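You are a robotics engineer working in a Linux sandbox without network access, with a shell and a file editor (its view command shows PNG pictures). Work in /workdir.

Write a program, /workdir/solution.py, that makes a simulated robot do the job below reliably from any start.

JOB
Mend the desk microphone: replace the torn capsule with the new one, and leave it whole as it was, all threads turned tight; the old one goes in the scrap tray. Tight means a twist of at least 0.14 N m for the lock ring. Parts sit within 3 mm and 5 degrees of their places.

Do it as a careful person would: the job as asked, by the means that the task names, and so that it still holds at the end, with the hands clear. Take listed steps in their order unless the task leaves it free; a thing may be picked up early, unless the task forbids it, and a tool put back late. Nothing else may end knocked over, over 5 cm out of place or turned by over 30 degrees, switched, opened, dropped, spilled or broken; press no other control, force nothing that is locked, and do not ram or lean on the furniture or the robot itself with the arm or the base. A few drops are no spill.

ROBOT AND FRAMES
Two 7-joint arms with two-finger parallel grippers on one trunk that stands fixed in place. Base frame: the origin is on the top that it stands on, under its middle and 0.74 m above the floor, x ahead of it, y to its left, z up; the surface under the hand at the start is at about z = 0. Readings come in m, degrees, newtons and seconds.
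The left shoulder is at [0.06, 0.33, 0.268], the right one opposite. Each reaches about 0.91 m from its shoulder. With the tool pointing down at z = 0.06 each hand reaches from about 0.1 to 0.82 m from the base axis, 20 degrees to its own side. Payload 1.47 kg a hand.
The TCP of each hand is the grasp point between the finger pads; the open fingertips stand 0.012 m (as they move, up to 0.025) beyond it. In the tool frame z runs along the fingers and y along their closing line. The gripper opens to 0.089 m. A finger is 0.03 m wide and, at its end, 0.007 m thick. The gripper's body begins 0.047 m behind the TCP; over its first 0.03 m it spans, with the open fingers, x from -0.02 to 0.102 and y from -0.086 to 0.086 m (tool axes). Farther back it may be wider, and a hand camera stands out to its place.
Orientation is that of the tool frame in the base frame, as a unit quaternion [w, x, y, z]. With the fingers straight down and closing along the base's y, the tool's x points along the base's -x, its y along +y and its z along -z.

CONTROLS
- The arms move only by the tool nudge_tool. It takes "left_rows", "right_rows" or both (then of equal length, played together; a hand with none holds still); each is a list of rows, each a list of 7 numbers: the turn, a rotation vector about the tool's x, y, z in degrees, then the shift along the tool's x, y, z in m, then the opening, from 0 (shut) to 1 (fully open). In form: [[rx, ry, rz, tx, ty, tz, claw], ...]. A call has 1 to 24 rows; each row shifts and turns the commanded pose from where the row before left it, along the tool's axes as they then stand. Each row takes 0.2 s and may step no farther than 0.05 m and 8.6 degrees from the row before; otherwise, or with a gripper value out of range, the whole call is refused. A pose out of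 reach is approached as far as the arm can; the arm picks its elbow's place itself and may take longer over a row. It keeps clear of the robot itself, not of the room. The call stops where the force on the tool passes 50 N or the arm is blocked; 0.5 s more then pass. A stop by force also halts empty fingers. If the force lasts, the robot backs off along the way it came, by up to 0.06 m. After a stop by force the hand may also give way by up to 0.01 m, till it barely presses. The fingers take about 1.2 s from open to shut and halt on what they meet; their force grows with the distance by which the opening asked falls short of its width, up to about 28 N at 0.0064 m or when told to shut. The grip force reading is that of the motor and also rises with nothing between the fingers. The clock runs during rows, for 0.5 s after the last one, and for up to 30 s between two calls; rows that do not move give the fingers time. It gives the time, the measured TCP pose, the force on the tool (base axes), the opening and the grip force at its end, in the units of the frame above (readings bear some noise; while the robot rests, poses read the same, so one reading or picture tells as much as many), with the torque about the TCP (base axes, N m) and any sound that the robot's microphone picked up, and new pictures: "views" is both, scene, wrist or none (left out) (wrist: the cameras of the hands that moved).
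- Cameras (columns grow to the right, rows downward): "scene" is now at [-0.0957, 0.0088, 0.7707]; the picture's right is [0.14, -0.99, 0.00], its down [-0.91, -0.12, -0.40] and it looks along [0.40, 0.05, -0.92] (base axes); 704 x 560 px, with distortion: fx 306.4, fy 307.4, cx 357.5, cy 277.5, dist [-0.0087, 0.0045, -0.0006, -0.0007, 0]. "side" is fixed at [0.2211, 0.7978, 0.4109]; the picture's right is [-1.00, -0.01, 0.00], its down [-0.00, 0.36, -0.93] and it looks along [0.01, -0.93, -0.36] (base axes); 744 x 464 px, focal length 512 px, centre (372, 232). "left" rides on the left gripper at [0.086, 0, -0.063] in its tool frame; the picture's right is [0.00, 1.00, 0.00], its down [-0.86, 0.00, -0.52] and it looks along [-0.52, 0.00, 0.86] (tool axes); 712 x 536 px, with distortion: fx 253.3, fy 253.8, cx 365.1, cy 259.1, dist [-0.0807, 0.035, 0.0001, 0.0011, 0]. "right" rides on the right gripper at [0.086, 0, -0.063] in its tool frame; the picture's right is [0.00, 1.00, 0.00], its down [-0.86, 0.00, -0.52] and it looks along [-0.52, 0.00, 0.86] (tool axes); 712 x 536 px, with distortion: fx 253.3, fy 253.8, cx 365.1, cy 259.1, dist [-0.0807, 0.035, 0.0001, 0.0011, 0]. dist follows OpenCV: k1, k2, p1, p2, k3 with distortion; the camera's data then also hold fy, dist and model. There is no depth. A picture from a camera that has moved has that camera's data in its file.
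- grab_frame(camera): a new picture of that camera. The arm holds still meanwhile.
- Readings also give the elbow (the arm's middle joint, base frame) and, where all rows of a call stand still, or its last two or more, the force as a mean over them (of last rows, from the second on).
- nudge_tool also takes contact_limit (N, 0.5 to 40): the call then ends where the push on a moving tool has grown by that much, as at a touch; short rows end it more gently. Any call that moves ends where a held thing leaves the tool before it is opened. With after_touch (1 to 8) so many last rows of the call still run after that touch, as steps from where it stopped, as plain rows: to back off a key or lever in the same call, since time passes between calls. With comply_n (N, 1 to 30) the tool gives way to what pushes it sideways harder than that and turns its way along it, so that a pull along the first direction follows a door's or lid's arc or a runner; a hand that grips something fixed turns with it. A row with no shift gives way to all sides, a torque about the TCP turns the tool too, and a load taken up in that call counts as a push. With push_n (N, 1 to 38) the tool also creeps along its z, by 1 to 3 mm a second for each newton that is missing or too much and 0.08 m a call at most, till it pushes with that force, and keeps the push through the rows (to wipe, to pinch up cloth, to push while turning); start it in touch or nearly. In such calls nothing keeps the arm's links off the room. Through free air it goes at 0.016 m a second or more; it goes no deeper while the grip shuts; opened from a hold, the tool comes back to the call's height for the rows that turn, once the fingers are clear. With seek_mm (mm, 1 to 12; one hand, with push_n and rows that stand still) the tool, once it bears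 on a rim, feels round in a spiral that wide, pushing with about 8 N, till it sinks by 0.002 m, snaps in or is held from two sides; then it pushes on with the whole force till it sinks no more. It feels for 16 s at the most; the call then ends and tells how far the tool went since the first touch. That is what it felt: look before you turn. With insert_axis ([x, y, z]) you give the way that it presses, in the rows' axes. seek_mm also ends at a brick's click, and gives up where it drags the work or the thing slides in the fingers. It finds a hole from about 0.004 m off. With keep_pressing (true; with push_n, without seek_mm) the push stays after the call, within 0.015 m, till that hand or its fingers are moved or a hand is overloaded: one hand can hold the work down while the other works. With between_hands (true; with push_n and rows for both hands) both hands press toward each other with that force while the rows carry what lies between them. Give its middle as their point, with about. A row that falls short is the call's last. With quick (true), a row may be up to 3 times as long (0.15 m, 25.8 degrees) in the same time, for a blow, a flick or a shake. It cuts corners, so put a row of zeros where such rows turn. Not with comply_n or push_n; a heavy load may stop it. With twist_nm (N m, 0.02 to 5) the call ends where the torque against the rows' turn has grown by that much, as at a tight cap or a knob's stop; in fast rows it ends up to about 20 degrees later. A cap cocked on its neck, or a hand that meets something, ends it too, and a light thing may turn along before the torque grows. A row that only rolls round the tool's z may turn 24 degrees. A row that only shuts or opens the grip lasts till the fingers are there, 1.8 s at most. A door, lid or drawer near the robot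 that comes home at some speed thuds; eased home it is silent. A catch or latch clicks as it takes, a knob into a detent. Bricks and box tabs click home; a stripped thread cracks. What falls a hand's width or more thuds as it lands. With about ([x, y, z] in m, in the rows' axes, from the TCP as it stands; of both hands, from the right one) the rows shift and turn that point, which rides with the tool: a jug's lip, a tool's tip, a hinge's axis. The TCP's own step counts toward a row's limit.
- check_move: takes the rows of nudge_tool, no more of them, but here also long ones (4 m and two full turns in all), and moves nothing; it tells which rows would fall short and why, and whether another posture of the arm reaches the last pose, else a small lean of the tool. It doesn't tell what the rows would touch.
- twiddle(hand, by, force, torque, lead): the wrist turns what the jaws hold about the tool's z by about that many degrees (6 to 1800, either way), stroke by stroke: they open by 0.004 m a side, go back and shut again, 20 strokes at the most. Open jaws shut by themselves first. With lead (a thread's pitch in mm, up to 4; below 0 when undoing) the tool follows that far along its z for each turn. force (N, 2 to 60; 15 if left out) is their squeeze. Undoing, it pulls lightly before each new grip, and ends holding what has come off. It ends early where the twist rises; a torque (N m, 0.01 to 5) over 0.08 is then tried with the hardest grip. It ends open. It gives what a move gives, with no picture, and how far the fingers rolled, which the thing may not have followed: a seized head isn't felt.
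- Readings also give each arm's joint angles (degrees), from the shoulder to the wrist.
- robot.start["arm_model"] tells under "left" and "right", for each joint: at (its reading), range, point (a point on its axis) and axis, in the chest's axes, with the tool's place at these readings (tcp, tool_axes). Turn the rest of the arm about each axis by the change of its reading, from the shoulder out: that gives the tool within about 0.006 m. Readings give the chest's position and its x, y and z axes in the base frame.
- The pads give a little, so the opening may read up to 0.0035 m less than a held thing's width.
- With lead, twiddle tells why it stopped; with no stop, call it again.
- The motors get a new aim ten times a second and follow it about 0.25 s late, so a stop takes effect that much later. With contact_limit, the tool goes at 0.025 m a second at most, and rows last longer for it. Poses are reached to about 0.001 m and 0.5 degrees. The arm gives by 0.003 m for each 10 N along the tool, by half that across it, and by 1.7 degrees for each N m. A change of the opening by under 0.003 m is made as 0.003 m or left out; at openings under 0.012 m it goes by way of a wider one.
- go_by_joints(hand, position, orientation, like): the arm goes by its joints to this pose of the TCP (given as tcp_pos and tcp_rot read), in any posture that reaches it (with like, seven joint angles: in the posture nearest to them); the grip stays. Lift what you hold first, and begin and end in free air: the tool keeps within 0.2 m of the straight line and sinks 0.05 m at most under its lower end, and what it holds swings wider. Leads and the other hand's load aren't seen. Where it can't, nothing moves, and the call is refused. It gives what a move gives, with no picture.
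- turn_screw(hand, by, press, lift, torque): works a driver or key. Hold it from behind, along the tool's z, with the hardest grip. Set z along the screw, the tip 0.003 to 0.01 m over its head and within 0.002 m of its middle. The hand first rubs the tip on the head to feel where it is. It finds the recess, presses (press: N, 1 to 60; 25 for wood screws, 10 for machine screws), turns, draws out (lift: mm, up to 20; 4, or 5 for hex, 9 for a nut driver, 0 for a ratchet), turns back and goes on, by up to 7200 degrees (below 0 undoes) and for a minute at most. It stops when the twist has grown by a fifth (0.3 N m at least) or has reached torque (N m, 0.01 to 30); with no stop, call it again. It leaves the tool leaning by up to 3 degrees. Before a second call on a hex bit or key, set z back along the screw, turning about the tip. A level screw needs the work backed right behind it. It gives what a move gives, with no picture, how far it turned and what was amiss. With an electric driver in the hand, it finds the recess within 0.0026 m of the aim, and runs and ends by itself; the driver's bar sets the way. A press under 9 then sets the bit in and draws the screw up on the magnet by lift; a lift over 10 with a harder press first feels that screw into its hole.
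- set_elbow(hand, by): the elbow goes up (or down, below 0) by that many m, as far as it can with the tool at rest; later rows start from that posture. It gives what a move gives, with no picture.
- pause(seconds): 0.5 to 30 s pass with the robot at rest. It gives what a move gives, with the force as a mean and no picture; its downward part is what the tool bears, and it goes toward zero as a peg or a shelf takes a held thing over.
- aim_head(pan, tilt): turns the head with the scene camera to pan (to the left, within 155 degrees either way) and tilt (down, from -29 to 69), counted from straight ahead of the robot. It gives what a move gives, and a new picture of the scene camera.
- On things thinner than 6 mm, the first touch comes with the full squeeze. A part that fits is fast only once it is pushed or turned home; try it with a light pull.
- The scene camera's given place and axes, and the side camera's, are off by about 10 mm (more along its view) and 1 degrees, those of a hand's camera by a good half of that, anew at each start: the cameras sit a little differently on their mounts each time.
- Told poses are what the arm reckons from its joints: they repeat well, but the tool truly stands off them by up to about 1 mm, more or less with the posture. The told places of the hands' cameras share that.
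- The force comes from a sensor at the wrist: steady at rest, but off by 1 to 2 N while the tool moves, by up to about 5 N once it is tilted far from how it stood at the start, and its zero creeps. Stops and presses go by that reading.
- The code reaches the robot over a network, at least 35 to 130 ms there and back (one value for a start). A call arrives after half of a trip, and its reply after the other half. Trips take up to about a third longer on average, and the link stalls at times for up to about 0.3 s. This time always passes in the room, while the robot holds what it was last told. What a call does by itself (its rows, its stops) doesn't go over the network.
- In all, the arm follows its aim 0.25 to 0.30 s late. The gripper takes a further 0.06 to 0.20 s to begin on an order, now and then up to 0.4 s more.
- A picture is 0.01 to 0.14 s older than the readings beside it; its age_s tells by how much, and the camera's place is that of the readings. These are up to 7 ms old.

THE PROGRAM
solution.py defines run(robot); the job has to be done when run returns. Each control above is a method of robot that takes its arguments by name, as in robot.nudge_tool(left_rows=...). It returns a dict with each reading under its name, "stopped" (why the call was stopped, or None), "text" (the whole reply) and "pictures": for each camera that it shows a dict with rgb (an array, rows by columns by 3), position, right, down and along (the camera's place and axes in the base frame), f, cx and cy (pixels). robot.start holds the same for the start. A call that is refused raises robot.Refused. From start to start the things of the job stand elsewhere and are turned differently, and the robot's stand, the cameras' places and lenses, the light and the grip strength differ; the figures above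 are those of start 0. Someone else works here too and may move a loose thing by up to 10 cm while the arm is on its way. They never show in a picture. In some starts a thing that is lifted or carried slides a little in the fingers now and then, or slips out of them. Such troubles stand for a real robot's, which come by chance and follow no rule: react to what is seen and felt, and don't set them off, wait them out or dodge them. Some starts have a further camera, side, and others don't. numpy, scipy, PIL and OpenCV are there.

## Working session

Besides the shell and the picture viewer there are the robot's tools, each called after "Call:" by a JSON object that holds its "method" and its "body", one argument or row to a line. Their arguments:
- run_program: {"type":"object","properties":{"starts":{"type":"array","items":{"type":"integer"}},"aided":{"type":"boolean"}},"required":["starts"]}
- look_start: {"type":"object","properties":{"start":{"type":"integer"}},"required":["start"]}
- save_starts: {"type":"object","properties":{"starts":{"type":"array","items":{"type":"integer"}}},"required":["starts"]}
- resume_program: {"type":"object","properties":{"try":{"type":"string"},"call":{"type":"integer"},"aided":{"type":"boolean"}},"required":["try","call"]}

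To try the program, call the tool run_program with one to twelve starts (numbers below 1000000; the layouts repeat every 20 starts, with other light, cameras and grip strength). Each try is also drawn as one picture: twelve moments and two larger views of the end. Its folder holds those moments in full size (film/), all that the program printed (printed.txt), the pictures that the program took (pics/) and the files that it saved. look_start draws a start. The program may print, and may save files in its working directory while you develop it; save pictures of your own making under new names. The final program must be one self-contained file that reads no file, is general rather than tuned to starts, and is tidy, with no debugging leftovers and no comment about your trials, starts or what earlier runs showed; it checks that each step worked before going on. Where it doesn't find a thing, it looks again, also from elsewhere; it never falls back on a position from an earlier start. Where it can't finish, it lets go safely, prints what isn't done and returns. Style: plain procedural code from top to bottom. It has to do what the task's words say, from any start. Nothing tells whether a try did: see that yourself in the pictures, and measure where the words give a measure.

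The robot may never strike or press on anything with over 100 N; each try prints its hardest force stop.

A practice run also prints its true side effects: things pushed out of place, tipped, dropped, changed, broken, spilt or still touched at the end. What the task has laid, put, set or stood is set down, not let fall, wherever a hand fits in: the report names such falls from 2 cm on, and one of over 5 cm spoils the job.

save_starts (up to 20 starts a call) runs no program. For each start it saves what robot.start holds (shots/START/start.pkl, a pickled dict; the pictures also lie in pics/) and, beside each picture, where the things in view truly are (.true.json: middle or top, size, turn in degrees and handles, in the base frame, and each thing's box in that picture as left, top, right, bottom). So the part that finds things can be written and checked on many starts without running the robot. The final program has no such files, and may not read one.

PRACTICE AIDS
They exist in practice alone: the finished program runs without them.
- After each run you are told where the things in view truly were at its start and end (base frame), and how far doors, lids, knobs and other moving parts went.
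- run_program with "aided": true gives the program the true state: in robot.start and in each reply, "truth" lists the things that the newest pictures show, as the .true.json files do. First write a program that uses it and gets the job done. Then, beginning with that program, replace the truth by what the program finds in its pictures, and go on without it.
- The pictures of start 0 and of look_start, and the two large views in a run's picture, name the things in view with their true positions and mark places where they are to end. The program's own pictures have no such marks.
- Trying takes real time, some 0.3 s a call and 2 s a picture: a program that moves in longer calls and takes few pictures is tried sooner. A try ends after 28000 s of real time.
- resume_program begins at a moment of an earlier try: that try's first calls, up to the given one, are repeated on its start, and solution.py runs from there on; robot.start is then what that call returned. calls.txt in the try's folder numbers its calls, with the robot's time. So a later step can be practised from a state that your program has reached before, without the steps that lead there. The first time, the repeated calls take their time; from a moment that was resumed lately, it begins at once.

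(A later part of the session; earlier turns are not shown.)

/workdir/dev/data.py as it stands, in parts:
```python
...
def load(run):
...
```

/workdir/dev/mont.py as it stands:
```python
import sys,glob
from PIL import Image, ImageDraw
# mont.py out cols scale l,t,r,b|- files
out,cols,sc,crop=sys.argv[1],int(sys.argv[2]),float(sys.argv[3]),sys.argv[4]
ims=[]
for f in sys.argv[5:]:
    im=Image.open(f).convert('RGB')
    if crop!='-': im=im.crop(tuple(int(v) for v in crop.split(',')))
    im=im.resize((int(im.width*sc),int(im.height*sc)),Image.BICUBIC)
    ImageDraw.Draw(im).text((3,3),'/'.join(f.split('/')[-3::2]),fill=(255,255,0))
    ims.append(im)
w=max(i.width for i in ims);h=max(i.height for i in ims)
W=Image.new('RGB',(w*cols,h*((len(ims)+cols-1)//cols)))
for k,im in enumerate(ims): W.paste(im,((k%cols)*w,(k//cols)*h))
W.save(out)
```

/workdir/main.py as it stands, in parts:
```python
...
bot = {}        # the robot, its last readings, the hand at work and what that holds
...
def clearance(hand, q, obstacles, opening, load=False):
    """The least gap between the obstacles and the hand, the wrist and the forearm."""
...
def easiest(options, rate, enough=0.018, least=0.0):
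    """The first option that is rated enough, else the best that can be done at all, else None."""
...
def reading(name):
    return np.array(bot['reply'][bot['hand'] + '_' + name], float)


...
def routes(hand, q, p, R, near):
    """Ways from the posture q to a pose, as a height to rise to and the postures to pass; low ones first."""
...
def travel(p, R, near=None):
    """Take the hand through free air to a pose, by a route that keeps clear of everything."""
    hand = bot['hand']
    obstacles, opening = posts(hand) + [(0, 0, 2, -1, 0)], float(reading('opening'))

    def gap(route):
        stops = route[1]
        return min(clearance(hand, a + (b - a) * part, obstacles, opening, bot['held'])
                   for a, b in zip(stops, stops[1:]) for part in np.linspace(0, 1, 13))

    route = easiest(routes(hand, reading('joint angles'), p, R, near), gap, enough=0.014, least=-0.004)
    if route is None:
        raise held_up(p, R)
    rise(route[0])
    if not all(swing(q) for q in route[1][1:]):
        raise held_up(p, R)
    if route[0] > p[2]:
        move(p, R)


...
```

Call:
{"method": "run_program", "body": {
  "starts": [30,31,32,33,34,35,36,37,38,39],
  "aided": true
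}}

```text
start 30: the program ran to its end; ended at 40 s after 27 calls; force stops 0; side effects: none; picture: runs/029_start30/film.png
truly, at the start (base frame, m): microphone body middle [0.135, -0.147, 0.053], turned -137.0 degrees; mesh grille middle [0.135, -0.147, 0.119], turned -137.0 degrees; new capsule middle [0.288, -0.053, 0.007], turned -36.0 degrees; lock ring middle [0.135, -0.147, 0.085], turned -137.0 degrees; scrap tray top [0.225, 0.23, 0.003], turned -90.0 degrees; microphone leaflet middle [0.46, 0.013, 0.133], turned -81.0 degrees; lint free wipes box middle [0.295, -0.63, 0.03], turned -81.0 degrees
truly, at the end (base frame, m): microphone body middle [0.135, -0.147, 0.053], turned -137.0 degrees; mesh grille middle [0.135, -0.147, 0.119], turned -137.0 degrees; new capsule middle [0.288, -0.053, 0.007], turned -36.0 degrees; lock ring middle [0.135, -0.147, 0.085], turned -137.0 degrees; scrap tray top [0.225, 0.23, 0.003], turned -90.0 degrees
The microphone is mended.
END calls 27 clock 40 cpu 1

start 31: the program ran to its end; ended at 38 s after 28 calls; force stops 0; side effects: none; picture: runs/029_start31/film.png
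truly, at the start (base frame, m): microphone body middle [0.361, -0.015, 0.053], turned -106.0 degrees; mesh grille middle [0.361, -0.015, 0.119], turned -106.0 degrees; new capsule middle [0.162, -0.083, 0.007], turned 33.0 degrees; lock ring middle [0.361, -0.015, 0.085], turned -106.0 degrees; scrap tray top [0.162, 0.051, 0.003], turned 18.0 degrees; microphone leaflet middle [0.591, 0.048, 0.133], turned -94.0 degrees; scrap tray middle [0.162, 0.051, 0.013], turned 18.0 degrees
truly, at the end (base frame, m): microphone body middle [0.361, -0.015, 0.053], turned -106.0 degrees; mesh grille middle [0.361, -0.015, 0.119], turned -106.0 degrees; new capsule middle [0.162, -0.083, 0.007], turned 33.0 degrees; lock ring middle [0.361, -0.015, 0.085], turned -106.0 degrees; scrap tray top [0.162, 0.051, 0.003], turned 18.0 degrees
The microphone is mended.
END calls 28 clock 38 cpu 1

start 32: the program ran to its end; ended at 54 s after 37 calls; force stops 0; side effects: none; picture: runs/029_start32/film.png
truly, at the start (base frame, m): microphone body middle [0.052, 0.168, 0.053], turned -72.0 degrees; mesh grille middle [0.052, 0.168, 0.119], turned -72.0 degrees; new capsule middle [0.274, 0.077, 0.007], turned -116.0 degrees; lock ring middle [0.052, 0.168, 0.085], turned -72.0 degrees; scrap tray top [0.283, 0.194, 0.003], turned 67.0 degrees; microphone leaflet middle [0.501, 0.093, 0.133], turned -94.0 degrees; scrap tray middle [0.283, 0.194, 0.013], turned 67.0 degrees; silica gel box middle [0.295, 0.77, 0.03], turned -99.0 degrees
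truly, at the end (base frame, m): microphone body middle [0.052, 0.168, 0.053], turned -72.0 degrees; mesh grille middle [0.052, 0.168, 0.119], turned -72.0 degrees; new capsule middle [0.274, 0.077, 0.007], turned -116.0 degrees; lock ring middle [0.052, 0.168, 0.085], turned -72.0 degrees; scrap tray top [0.283, 0.194, 0.003], turned 67.0 degrees
The microphone is mended.
END calls 37 clock 54 cpu 1

start 33: the program ran to its end; ended at 37 s after 24 calls; force stops 0; side effects: none; picture: runs/029_start33/film.png
truly, at the start (base frame, m): microphone body middle [0.165, -0.071, 0.053], turned -100.0 degrees; mesh grille middle [0.165, -0.071, 0.119], turned -100.0 degrees; new capsule middle [0.289, -0.315, 0.007], turned -130.0 degrees; lock ring middle [0.165, -0.071, 0.085], turned -100.0 degrees; scrap tray top [0.275, 0.18, 0.003], turned -90.0 degrees; microphone leaflet middle [0.537, -0.161, 0.133], turned -78.0 degrees; scrap tray middle [0.275, 0.18, 0.013], turned -90.0 degrees; lint free wipes box middle [0.345, -0.68, 0.03], turned -81.0 degrees
truly, at the end (base frame, m): microphone body middle [0.165, -0.071, 0.053], turned -100.0 degrees; mesh grille middle [0.165, -0.071, 0.119], turned -100.0 degrees; new capsule middle [0.289, -0.315, 0.007], turned -130.0 degrees; lock ring middle [0.165, -0.071, 0.085], turned -100.0 degrees; scrap tray top [0.275, 0.18, 0.003], turned -90.0 degrees
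The microphone is mended.
END calls 24 clock 37 cpu 0

start 34: the program ran to its end; ended at 47 s after 31 calls; force stops 0; side effects: none; picture: runs/029_start34/film.png
truly, at the start (base frame, m): microphone body middle [0.142, 0.117, 0.053], turned -60.0 degrees; mesh grille middle [0.142, 0.117, 0.119], turned -60.0 degrees; new capsule middle [0.381, -0.06, 0.007], turned 1.0 degrees; lock ring middle [0.142, 0.117, 0.085], turned -60.0 degrees; scrap tray top [0.225, 0.38, 0.003], turned -90.0 degrees; microphone leaflet middle [0.448, 0.246, 0.133], turned -108.0 degrees; silica gel box middle [0.295, 0.72, 0.03], turned -99.0 degrees; scrap tray middle [0.225, 0.38, 0.013], turned -90.0 degrees
truly, at the end (base frame, m): microphone body middle [0.142, 0.117, 0.053], turned -60.0 degrees; mesh grille middle [0.142, 0.117, 0.119], turned -60.0 degrees; new capsule middle [0.381, -0.06, 0.007], turned 1.0 degrees; lock ring middle [0.142, 0.117, 0.085], turned -60.0 degrees; scrap tray top [0.225, 0.38, 0.003], turned -90.0 degrees
The microphone is mended.
END calls 31 clock 47 cpu 1

start 35: the program ran to its end; ended at 39 s after 28 calls; force stops 0; side effects: none; picture: runs/029_start35/film.png
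truly, at the start (base frame, m): microphone body middle [0.241, -0.019, 0.053], turned -143.0 degrees; mesh grille middle [0.241, -0.019, 0.119], turned -143.0 degrees; new capsule middle [0.12, -0.21, 0.007], turned -144.0 degrees; lock ring middle [0.241, -0.019, 0.085], turned -143.0 degrees; scrap tray top [0.225, 0.23, 0.003], turned -90.0 degrees; microphone leaflet middle [0.506, 0.084, 0.133], turned -90.0 degrees; scrap tray middle [0.225, 0.23, 0.013], turned -90.0 degrees
truly, at the end (base frame, m): microphone body middle [0.241, -0.019, 0.053], turned -143.0 degrees; mesh grille middle [0.241, -0.019, 0.119], turned -143.0 degrees; new capsule middle [0.12, -0.21, 0.007], turned -144.0 degrees; lock ring middle [0.241, -0.019, 0.085], turned -143.0 degrees; scrap tray top [0.225, 0.23, 0.003], turned -90.0 degrees
The microphone is mended.
END calls 28 clock 39 cpu 1

start 36: the program ran to its end; ended at 34 s after 24 calls; force stops 0; side effects: none; picture: runs/029_start36/film.png
truly, at the start (base frame, m): microphone body middle [0.211, -0.118, 0.053], turned -13.0 degrees; mesh grille middle [0.211, -0.118, 0.119], turned -13.0 degrees; new capsule middle [0.253, -0.245, 0.007], turned -19.0 degrees; lock ring middle [0.211, -0.118, 0.085], turned -13.0 degrees; scrap tray top [0.225, 0.23, 0.003], turned -90.0 degrees; microphone leaflet middle [0.469, 0.056, 0.133], turned -83.0 degrees; lint free wipes box middle [0.295, -0.63, 0.03], turned -81.0 degrees
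truly, at the end (base frame, m): microphone body middle [0.211, -0.118, 0.053], turned -13.0 degrees; mesh grille middle [0.211, -0.118, 0.119], turned -13.0 degrees; new capsule middle [0.253, -0.245, 0.007], turned -19.0 degrees; lock ring middle [0.211, -0.118, 0.085], turned -13.0 degrees; scrap tray top [0.225, 0.23, 0.003], turned -90.0 degrees
The microphone is mended.
END calls 24 clock 34 cpu 0

start 37: the program ran to its end; ended at 40 s after 27 calls; force stops 0; side effects: none; picture: runs/029_start37/film.png
truly, at the start (base frame, m): microphone body middle [0.316, -0.034, 0.053], turned -40.0 degrees; mesh grille middle [0.316, -0.034, 0.119], turned -40.0 degrees; new capsule middle [0.17, 0.085, 0.007], turned 118.0 degrees; lock ring middle [0.316, -0.034, 0.085], turned -40.0 degrees; scrap tray top [0.275, 0.23, 0.003], turned -90.0 degrees; scrap tray middle [0.275, 0.23, 0.013], turned -90.0 degrees; microphone leaflet middle [0.61, 0.028, 0.133], turned -90.0 degrees
truly, at the end (base frame, m): microphone body middle [0.316, -0.034, 0.053], turned -40.0 degrees; mesh grille middle [0.316, -0.034, 0.119], turned -40.0 degrees; new capsule middle [0.17, 0.085, 0.007], turned 118.0 degrees; lock ring middle [0.316, -0.034, 0.085], turned -40.0 degrees; scrap tray top [0.275, 0.23, 0.003], turned -90.0 degrees
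The microphone is mended.
END calls 27 clock 40 cpu 1

start 38: the program ran to its end; ended at 41 s after 27 calls; force stops 0; side effects: none; picture: runs/029_start38/film.png
truly, at the start (base frame, m): microphone body middle [0.264, 0.057, 0.053], turned -118.0 degrees; mesh grille middle [0.264, 0.057, 0.119], turned -118.0 degrees; new capsule middle [0.294, -0.155, 0.007], turned -155.0 degrees; lock ring middle [0.264, 0.057, 0.085], turned -118.0 degrees; scrap tray top [0.225, 0.33, 0.003], turned -90.0 degrees; microphone leaflet middle [0.496, 0.124, 0.133], turned -92.0 degrees; scrap tray middle [0.225, 0.33, 0.013], turned -90.0 degrees
truly, at the end (base frame, m): microphone body middle [0.264, 0.057, 0.053], turned -118.0 degrees; mesh grille middle [0.264, 0.057, 0.119], turned -118.0 degrees; new capsule middle [0.294, -0.155, 0.007], turned -155.0 degrees; lock ring middle [0.264, 0.057, 0.085], turned -118.0 degrees; scrap tray top [0.225, 0.33, 0.003], turned -90.0 degrees
The microphone is mended.
END calls 27 clock 41 cpu 0

start 39: the program ran to its end; ended at 34 s after 24 calls; force stops 0; side effects: none; picture: runs/029_start39/film.png
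truly, at the start (base frame, m): microphone body middle [0.333, -0.053, 0.053], turned -79.0 degrees; mesh grille middle [0.333, -0.053, 0.119], turned -79.0 degrees; new capsule middle [0.078, -0.129, 0.007], turned -89.0 degrees; lock ring middle [0.333, -0.053, 0.085], turned -79.0 degrees; scrap tray top [0.225, 0.13, 0.003], turned -90.0 degrees; microphone leaflet middle [0.553, -0.093, 0.133], turned -93.0 degrees; scrap tray middle [0.225, 0.13, 0.013], turned -90.0 degrees
truly, at the end (base frame, m): microphone body middle [0.333, -0.053, 0.053], turned -79.0 degrees; mesh grille middle [0.333, -0.053, 0.119], turned -79.0 degrees; new capsule middle [0.078, -0.129, 0.007], turned -89.0 degrees; lock ring middle [0.333, -0.053, 0.085], turned -79.0 degrees; scrap tray top [0.225, 0.13, 0.003], turned -90.0 degrees
The microphone is mended.
END calls 24 clock 34 cpu 0
```

```bash
cd /workdir && python3 - <<'E'
s=open('main.py').read()
a='''    route = easiest(routes(hand, reading('joint angles'), p, R, near), gap, enough=0.014, least=-0.004)
'''
b='''    q = reading('joint angles')
    least = min(0, clearance(hand, q, obstacles, opening, bot['held'])) - 0.004
    route = easiest(routes(hand, q, p, R, near), gap, enough=0.014, least=least)
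'''
assert a in s; s=s.replace(a,b); open('main.py','w').write(s)
E
python3 dev/mont.py my/a.png 4 0.85 70,90,650,440 $(for r in runs/028* runs/029*; do ls $r/pics/*scene.png | grep -v /000_ | head -1; done)
```

```text
(no output)
```

View /workdir/my/a.png

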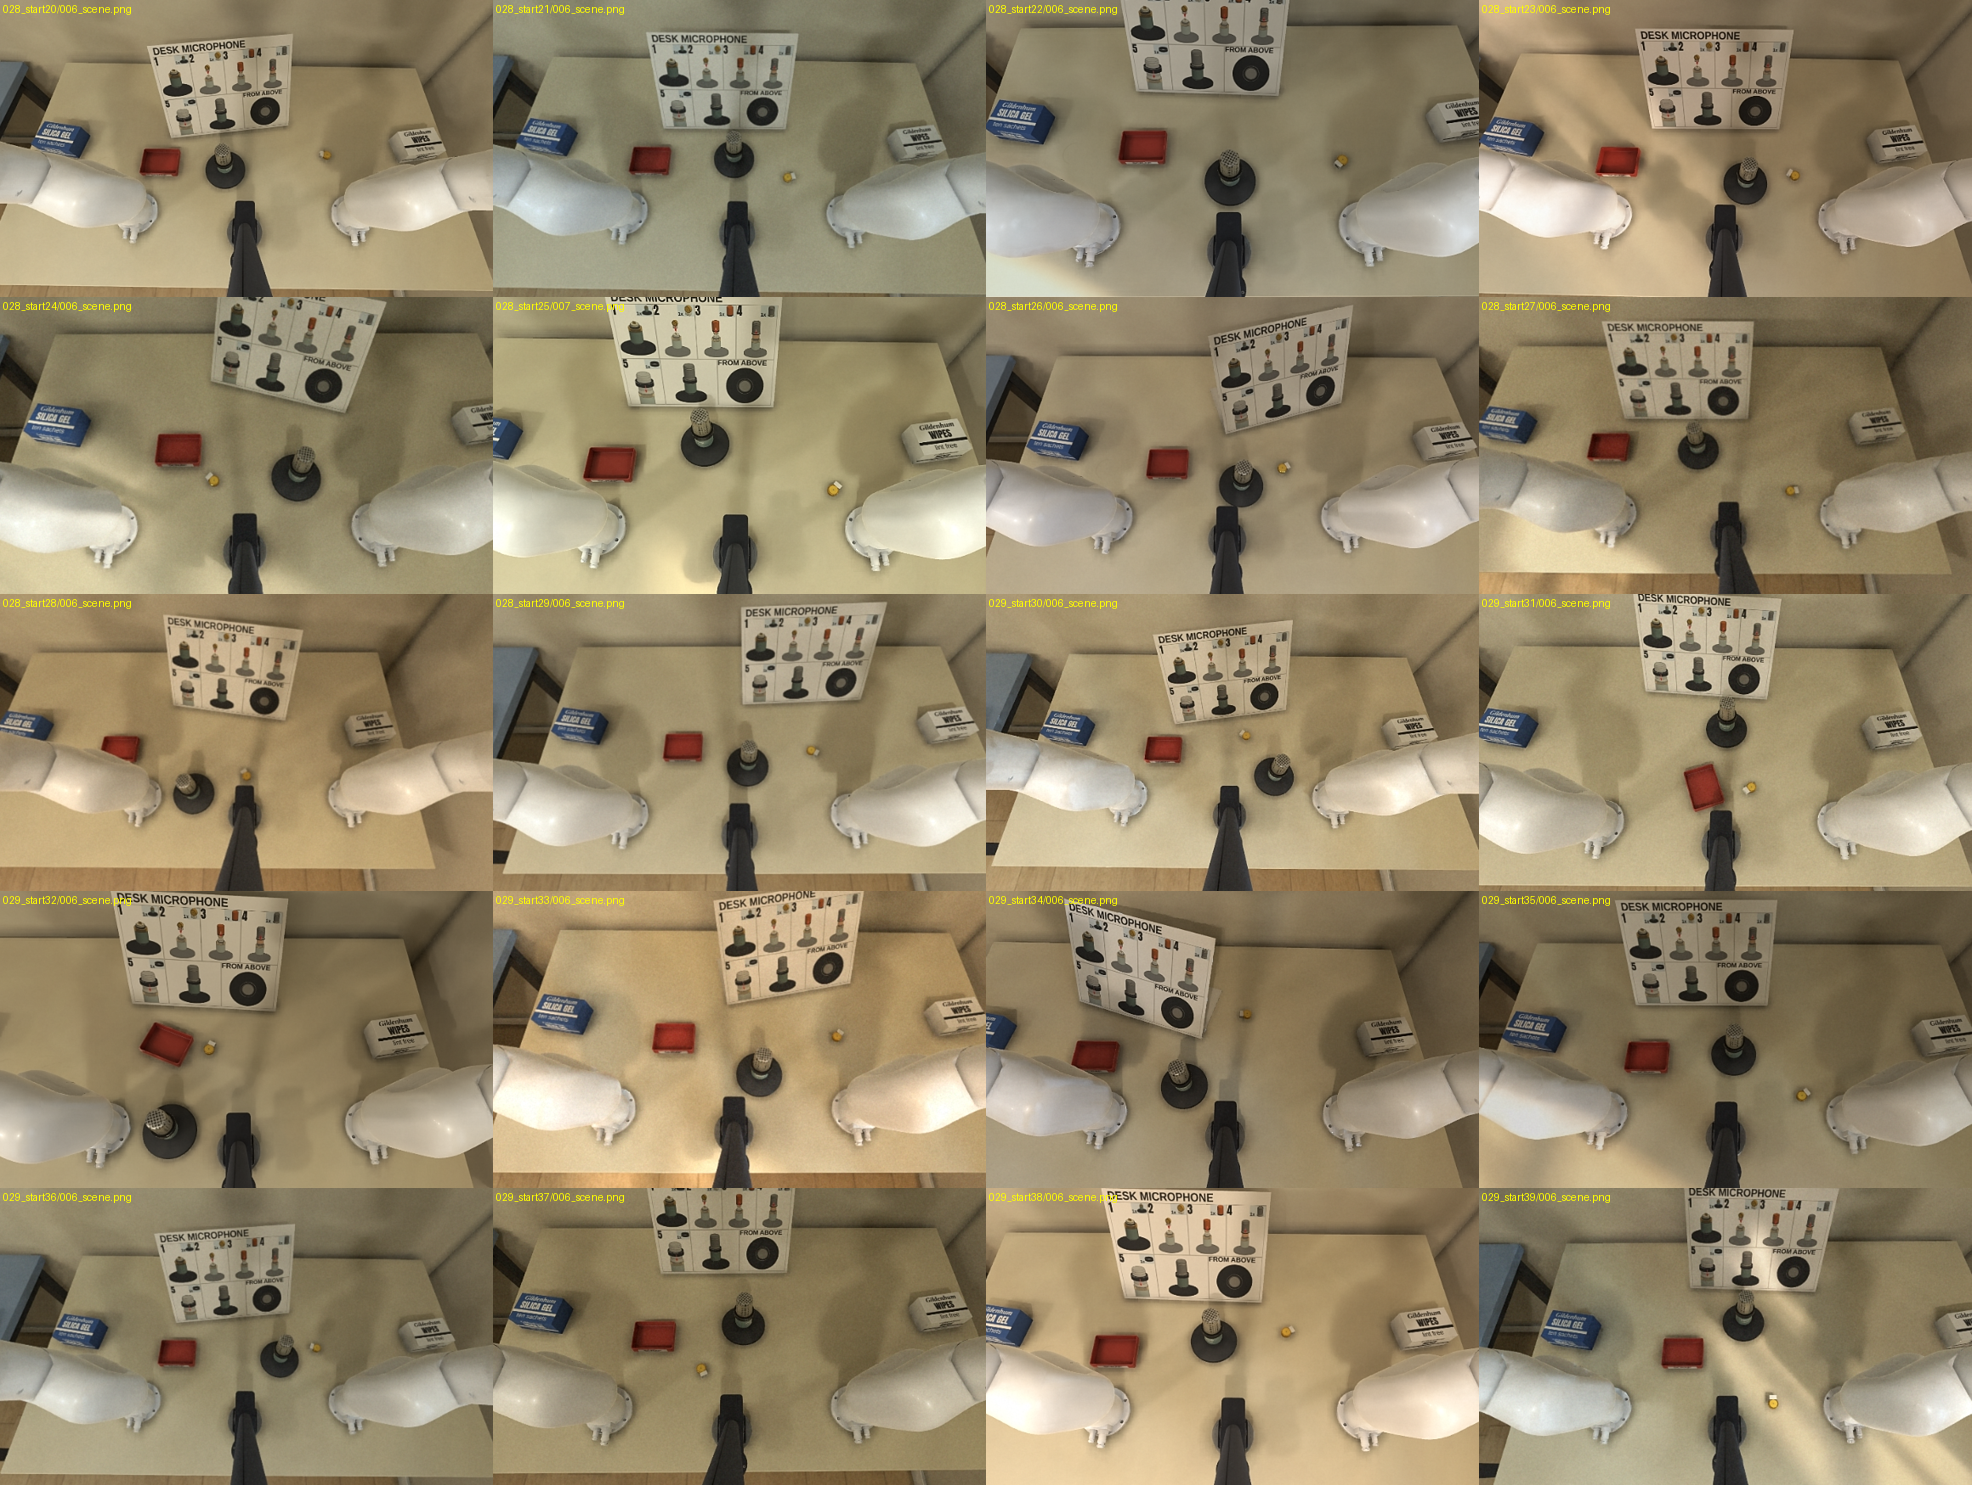

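```bash
cd /workdir && cat > /tmp/col.py <<'E'
import sys,glob; sys.path.insert(0,'dev'); import data,layouts,numpy as np,cv2; m=layouts.m
import matplotlib; matplotlib.use('Agg'); import matplotlib.pyplot as plt
def proj(v,P):
    c=(np.asarray(P)-v['position'])@np.array([v['right'],v['down'],v['along']]).T
    x,y=c[...,0]/c[...,2],c[...,1]/c[...,2]; r=x*x+y*y; k1,k2,p1,p2,k3=v['dist']
    g=1+k1*r+k2*r*r
    return np.stack([v['f']*(x*g+2*p1*x*y+p2*(r+2*x*x))+v['cx'],v['fy']*(y*g+p1*(r+2*y*y)+2*p2*x*y)+v['cy']],-1)
runs=sorted(glob.glob('runs/02[5689]_*'))
rows=[]
for r in runs:
    D=data.load(r)
    d=D[0]; v=d['pic']
    g=np.array([(x,y,0) for x in np.linspace(.1,.4,20) for y in np.linspace(-.3,.3,30)])
    uv=proj(v,g).round().astype(int); L=np.log(cv2.GaussianBlur(v['rgb'].astype(np.float32),(0,0),1)+8)
    t=np.median(L[uv[:,1],uv[:,0]],0); F=L-t
    rows.append(np.concatenate([v['rgb'][70:440,70:650], *[cv2.cvtColor(np.clip(128+k*f,0,255).astype(np.uint8),cv2.COLOR_GRAY2RGB)[70:440,70:650] for k,f in ((400,F[...,1]-F[...,2]),(400,F[...,0]-F[...,1]))]],1))
    print(r,np.exp(t).round()-8)
sel=[0,5,7,17,23,18]
cv2.imwrite('my/a.png',cv2.resize(np.concatenate([rows[i] for i in sel],0),None,fx=.8,fy=.8,interpolation=cv2.INTER_AREA)[:,:,::-1])
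E
python3 /tmp/col.py
```

```text
Traceback (most recent call last):
  File "/tmp/col.py", line 2, in <module>
    import matplotlib; matplotlib.use('Agg'); import matplotlib.pyplot as plt
    ^^^^^^^^^^^^^^^^^
ModuleNotFoundError: No module named 'matplotlib'
```

View /workdir/my/a.png

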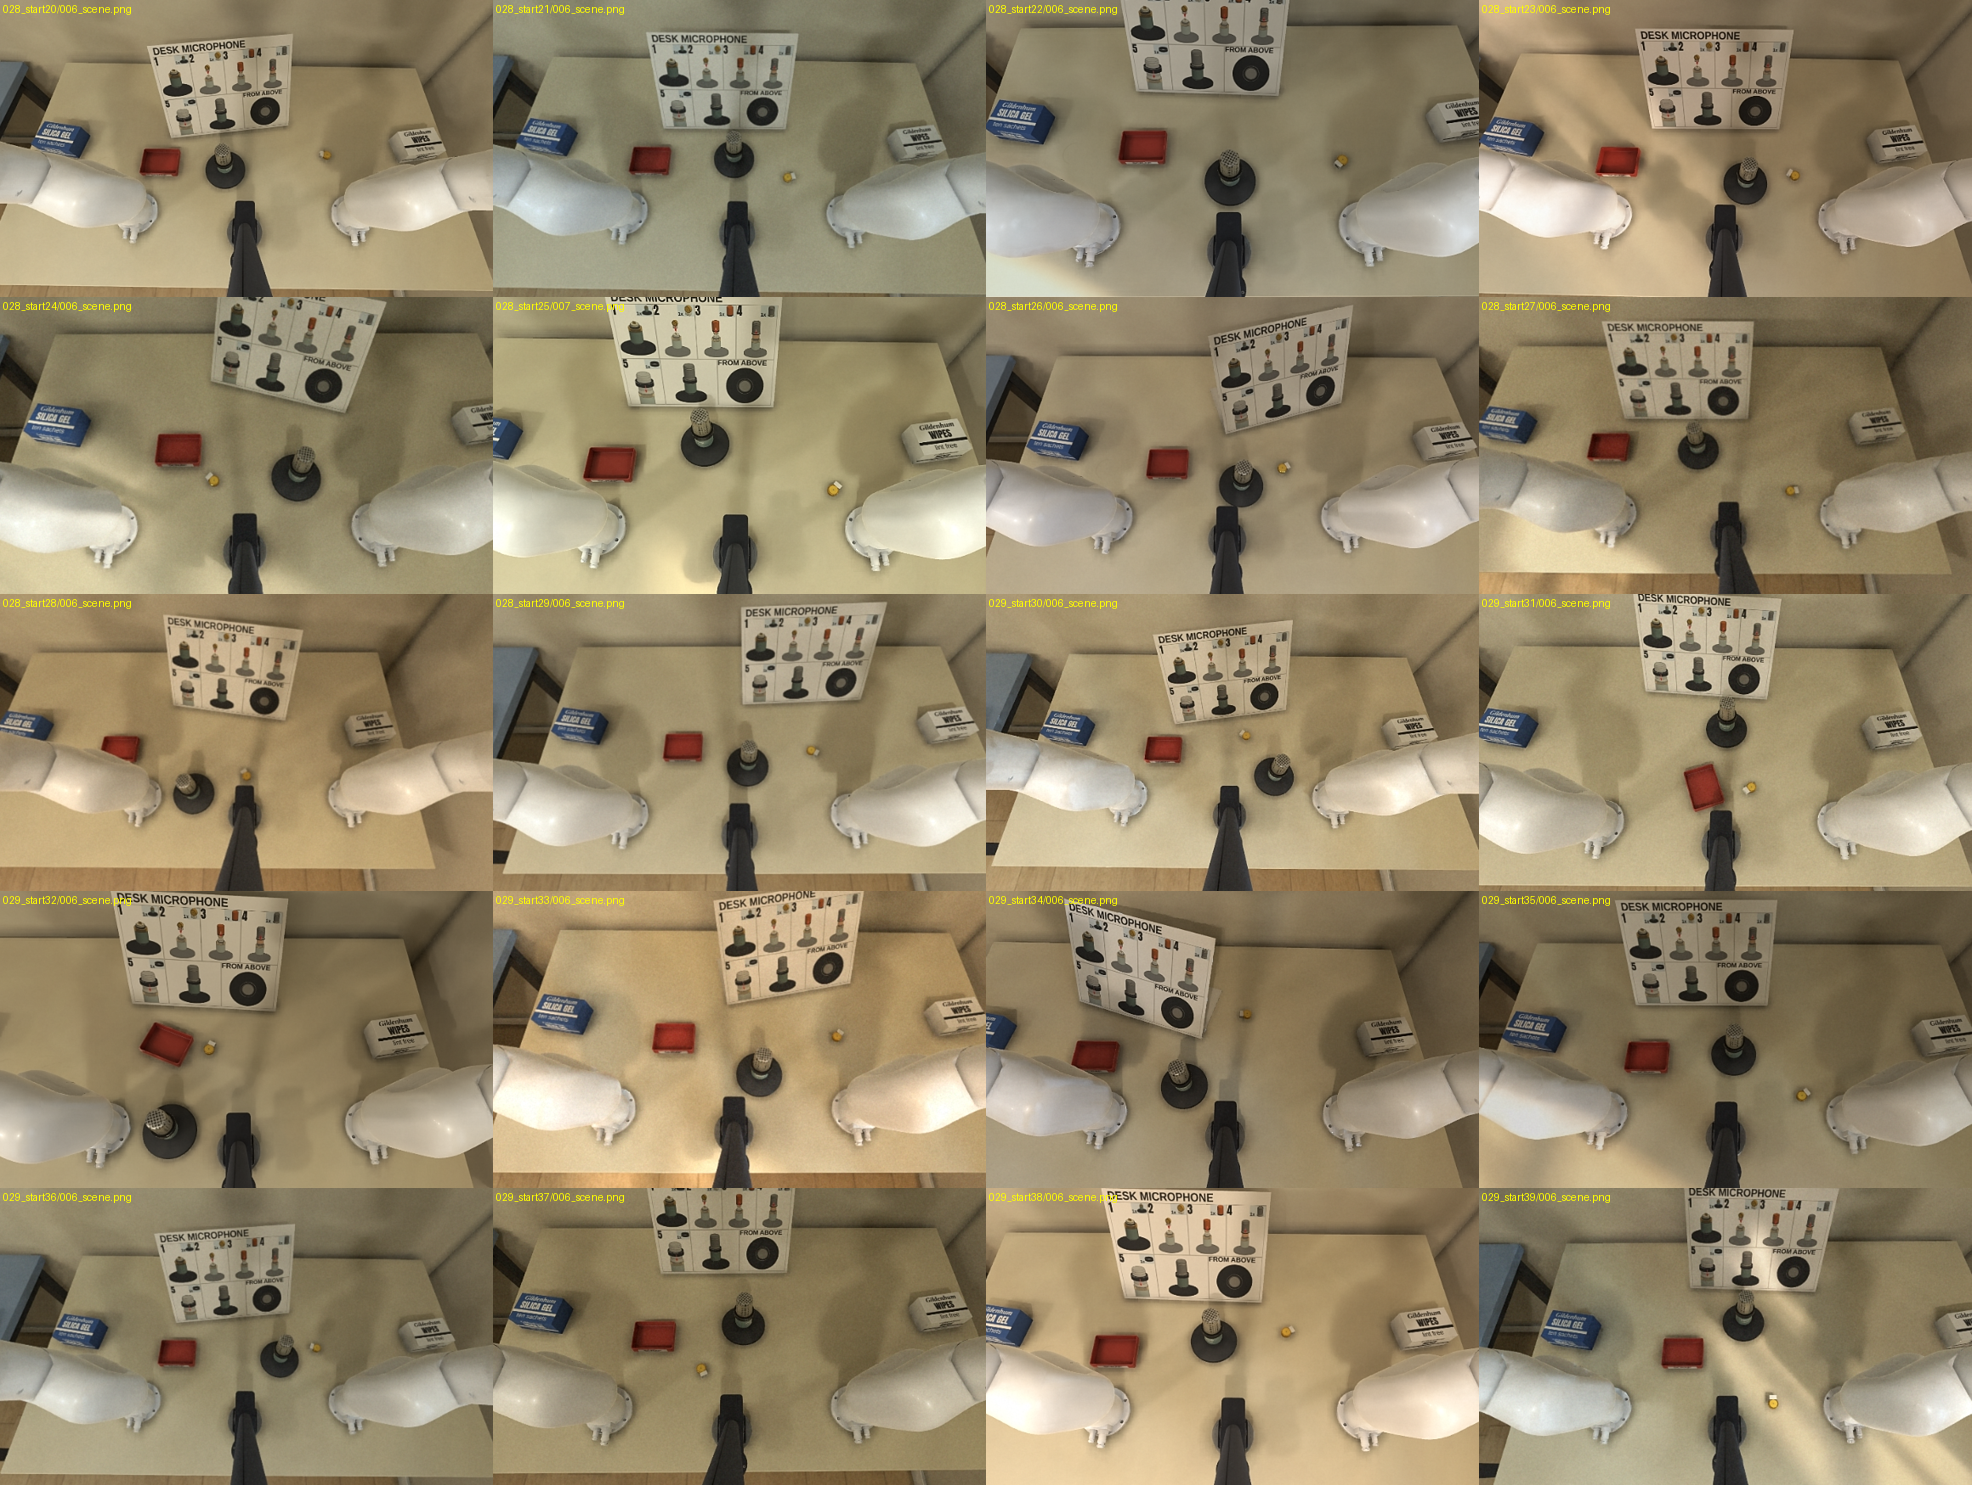

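```bash
cd /workdir && sed -i '/matplotlib/d' /tmp/col.py && sed -i 's/fx=.8,fy=.8/fx=.62,fy=.62/; s/    print(r,np.exp.*//' /tmp/col.py && python3 /tmp/col.py && echo ok
```

```text
ok
```

View /workdir/my/a.png

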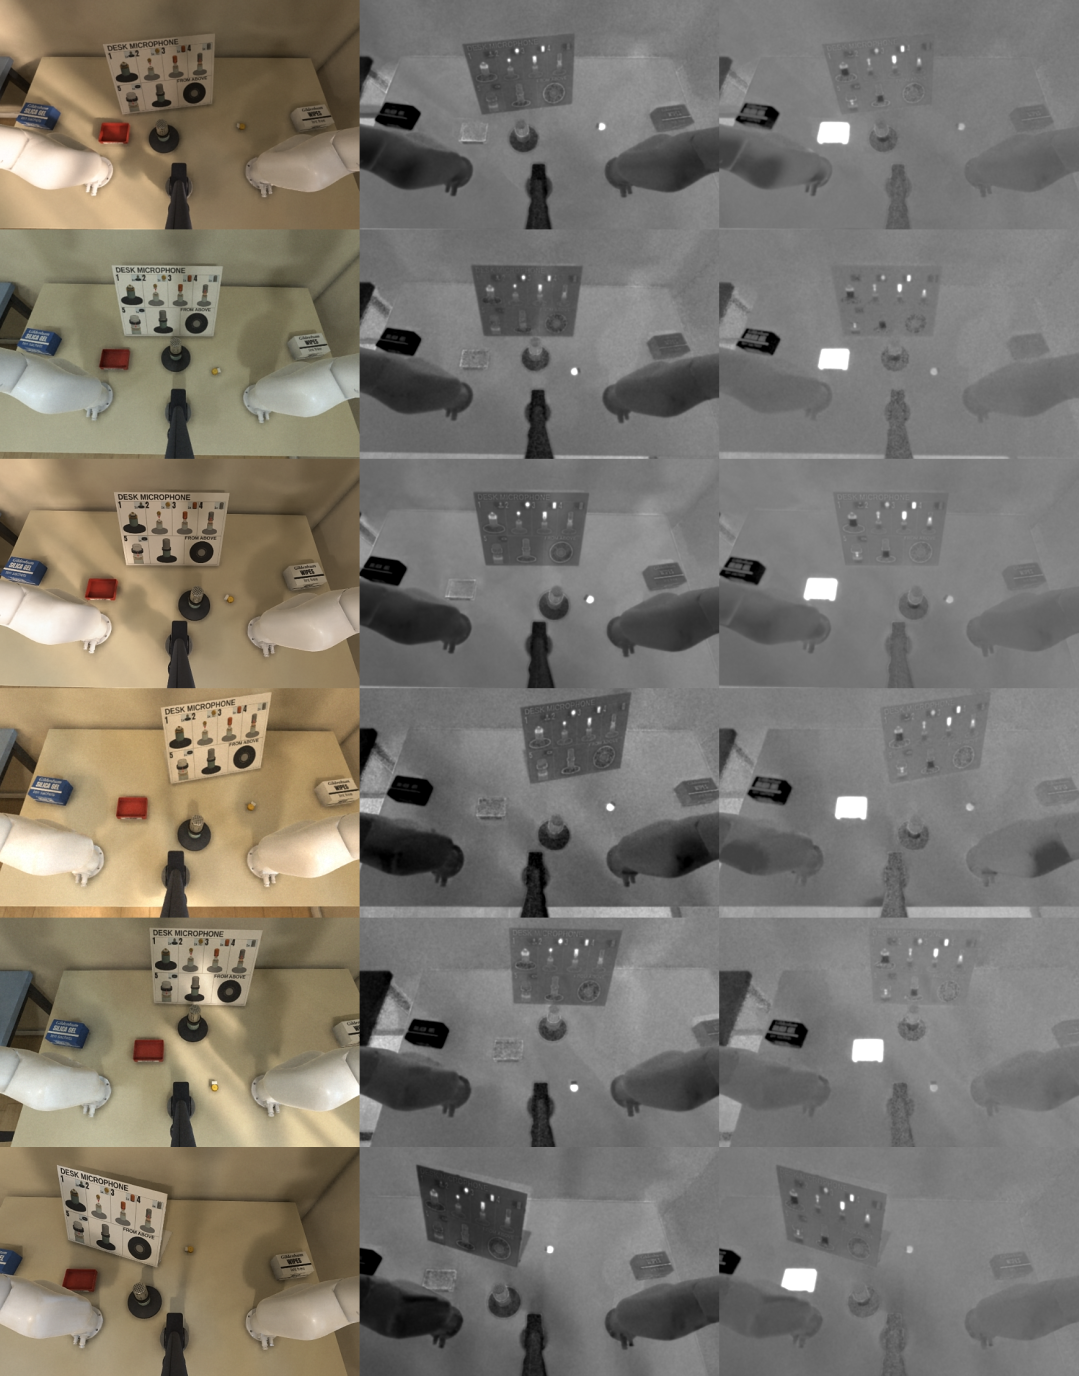

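```bash
cd /workdir && python3 - <<'E'
from PIL import Image
L=[('shots/0/pics/000_side.png',(325,195,445,335)),('runs/028_start24/pics/'+sorted(__import__('os').listdir('runs/028_start24/pics'))[-1],(315,185,415,285))]
import glob
f=lambda r,n: glob.glob(f'runs/{r}/pics/{n:03d}_*.png')[0]
L+=[(f('026_start8',229),(315,195,415,295)),(f('026_start8',252),(315,195,415,295)),(f('026_start8',191),(305,200,425,320)),(f('026_start8',261),(305,200,425,320)),(f('026_start8',245),(300,110,440,250)),(f('026_start8',299),(305,180,425,300)),(f('026_start10',219),(305,180,425,300)),(f('026_start10',239),(305,200,425,320))]
W=Image.new('RGB',(5*380,2*380))
for k,(p,b) in enumerate(L): W.paste(Image.open(p).convert('RGB').crop(b).resize((380,380),Image.BICUBIC),(k%5*380,k//5*380))
W.save('my/a.png')
E
```

```text
(no output)
```

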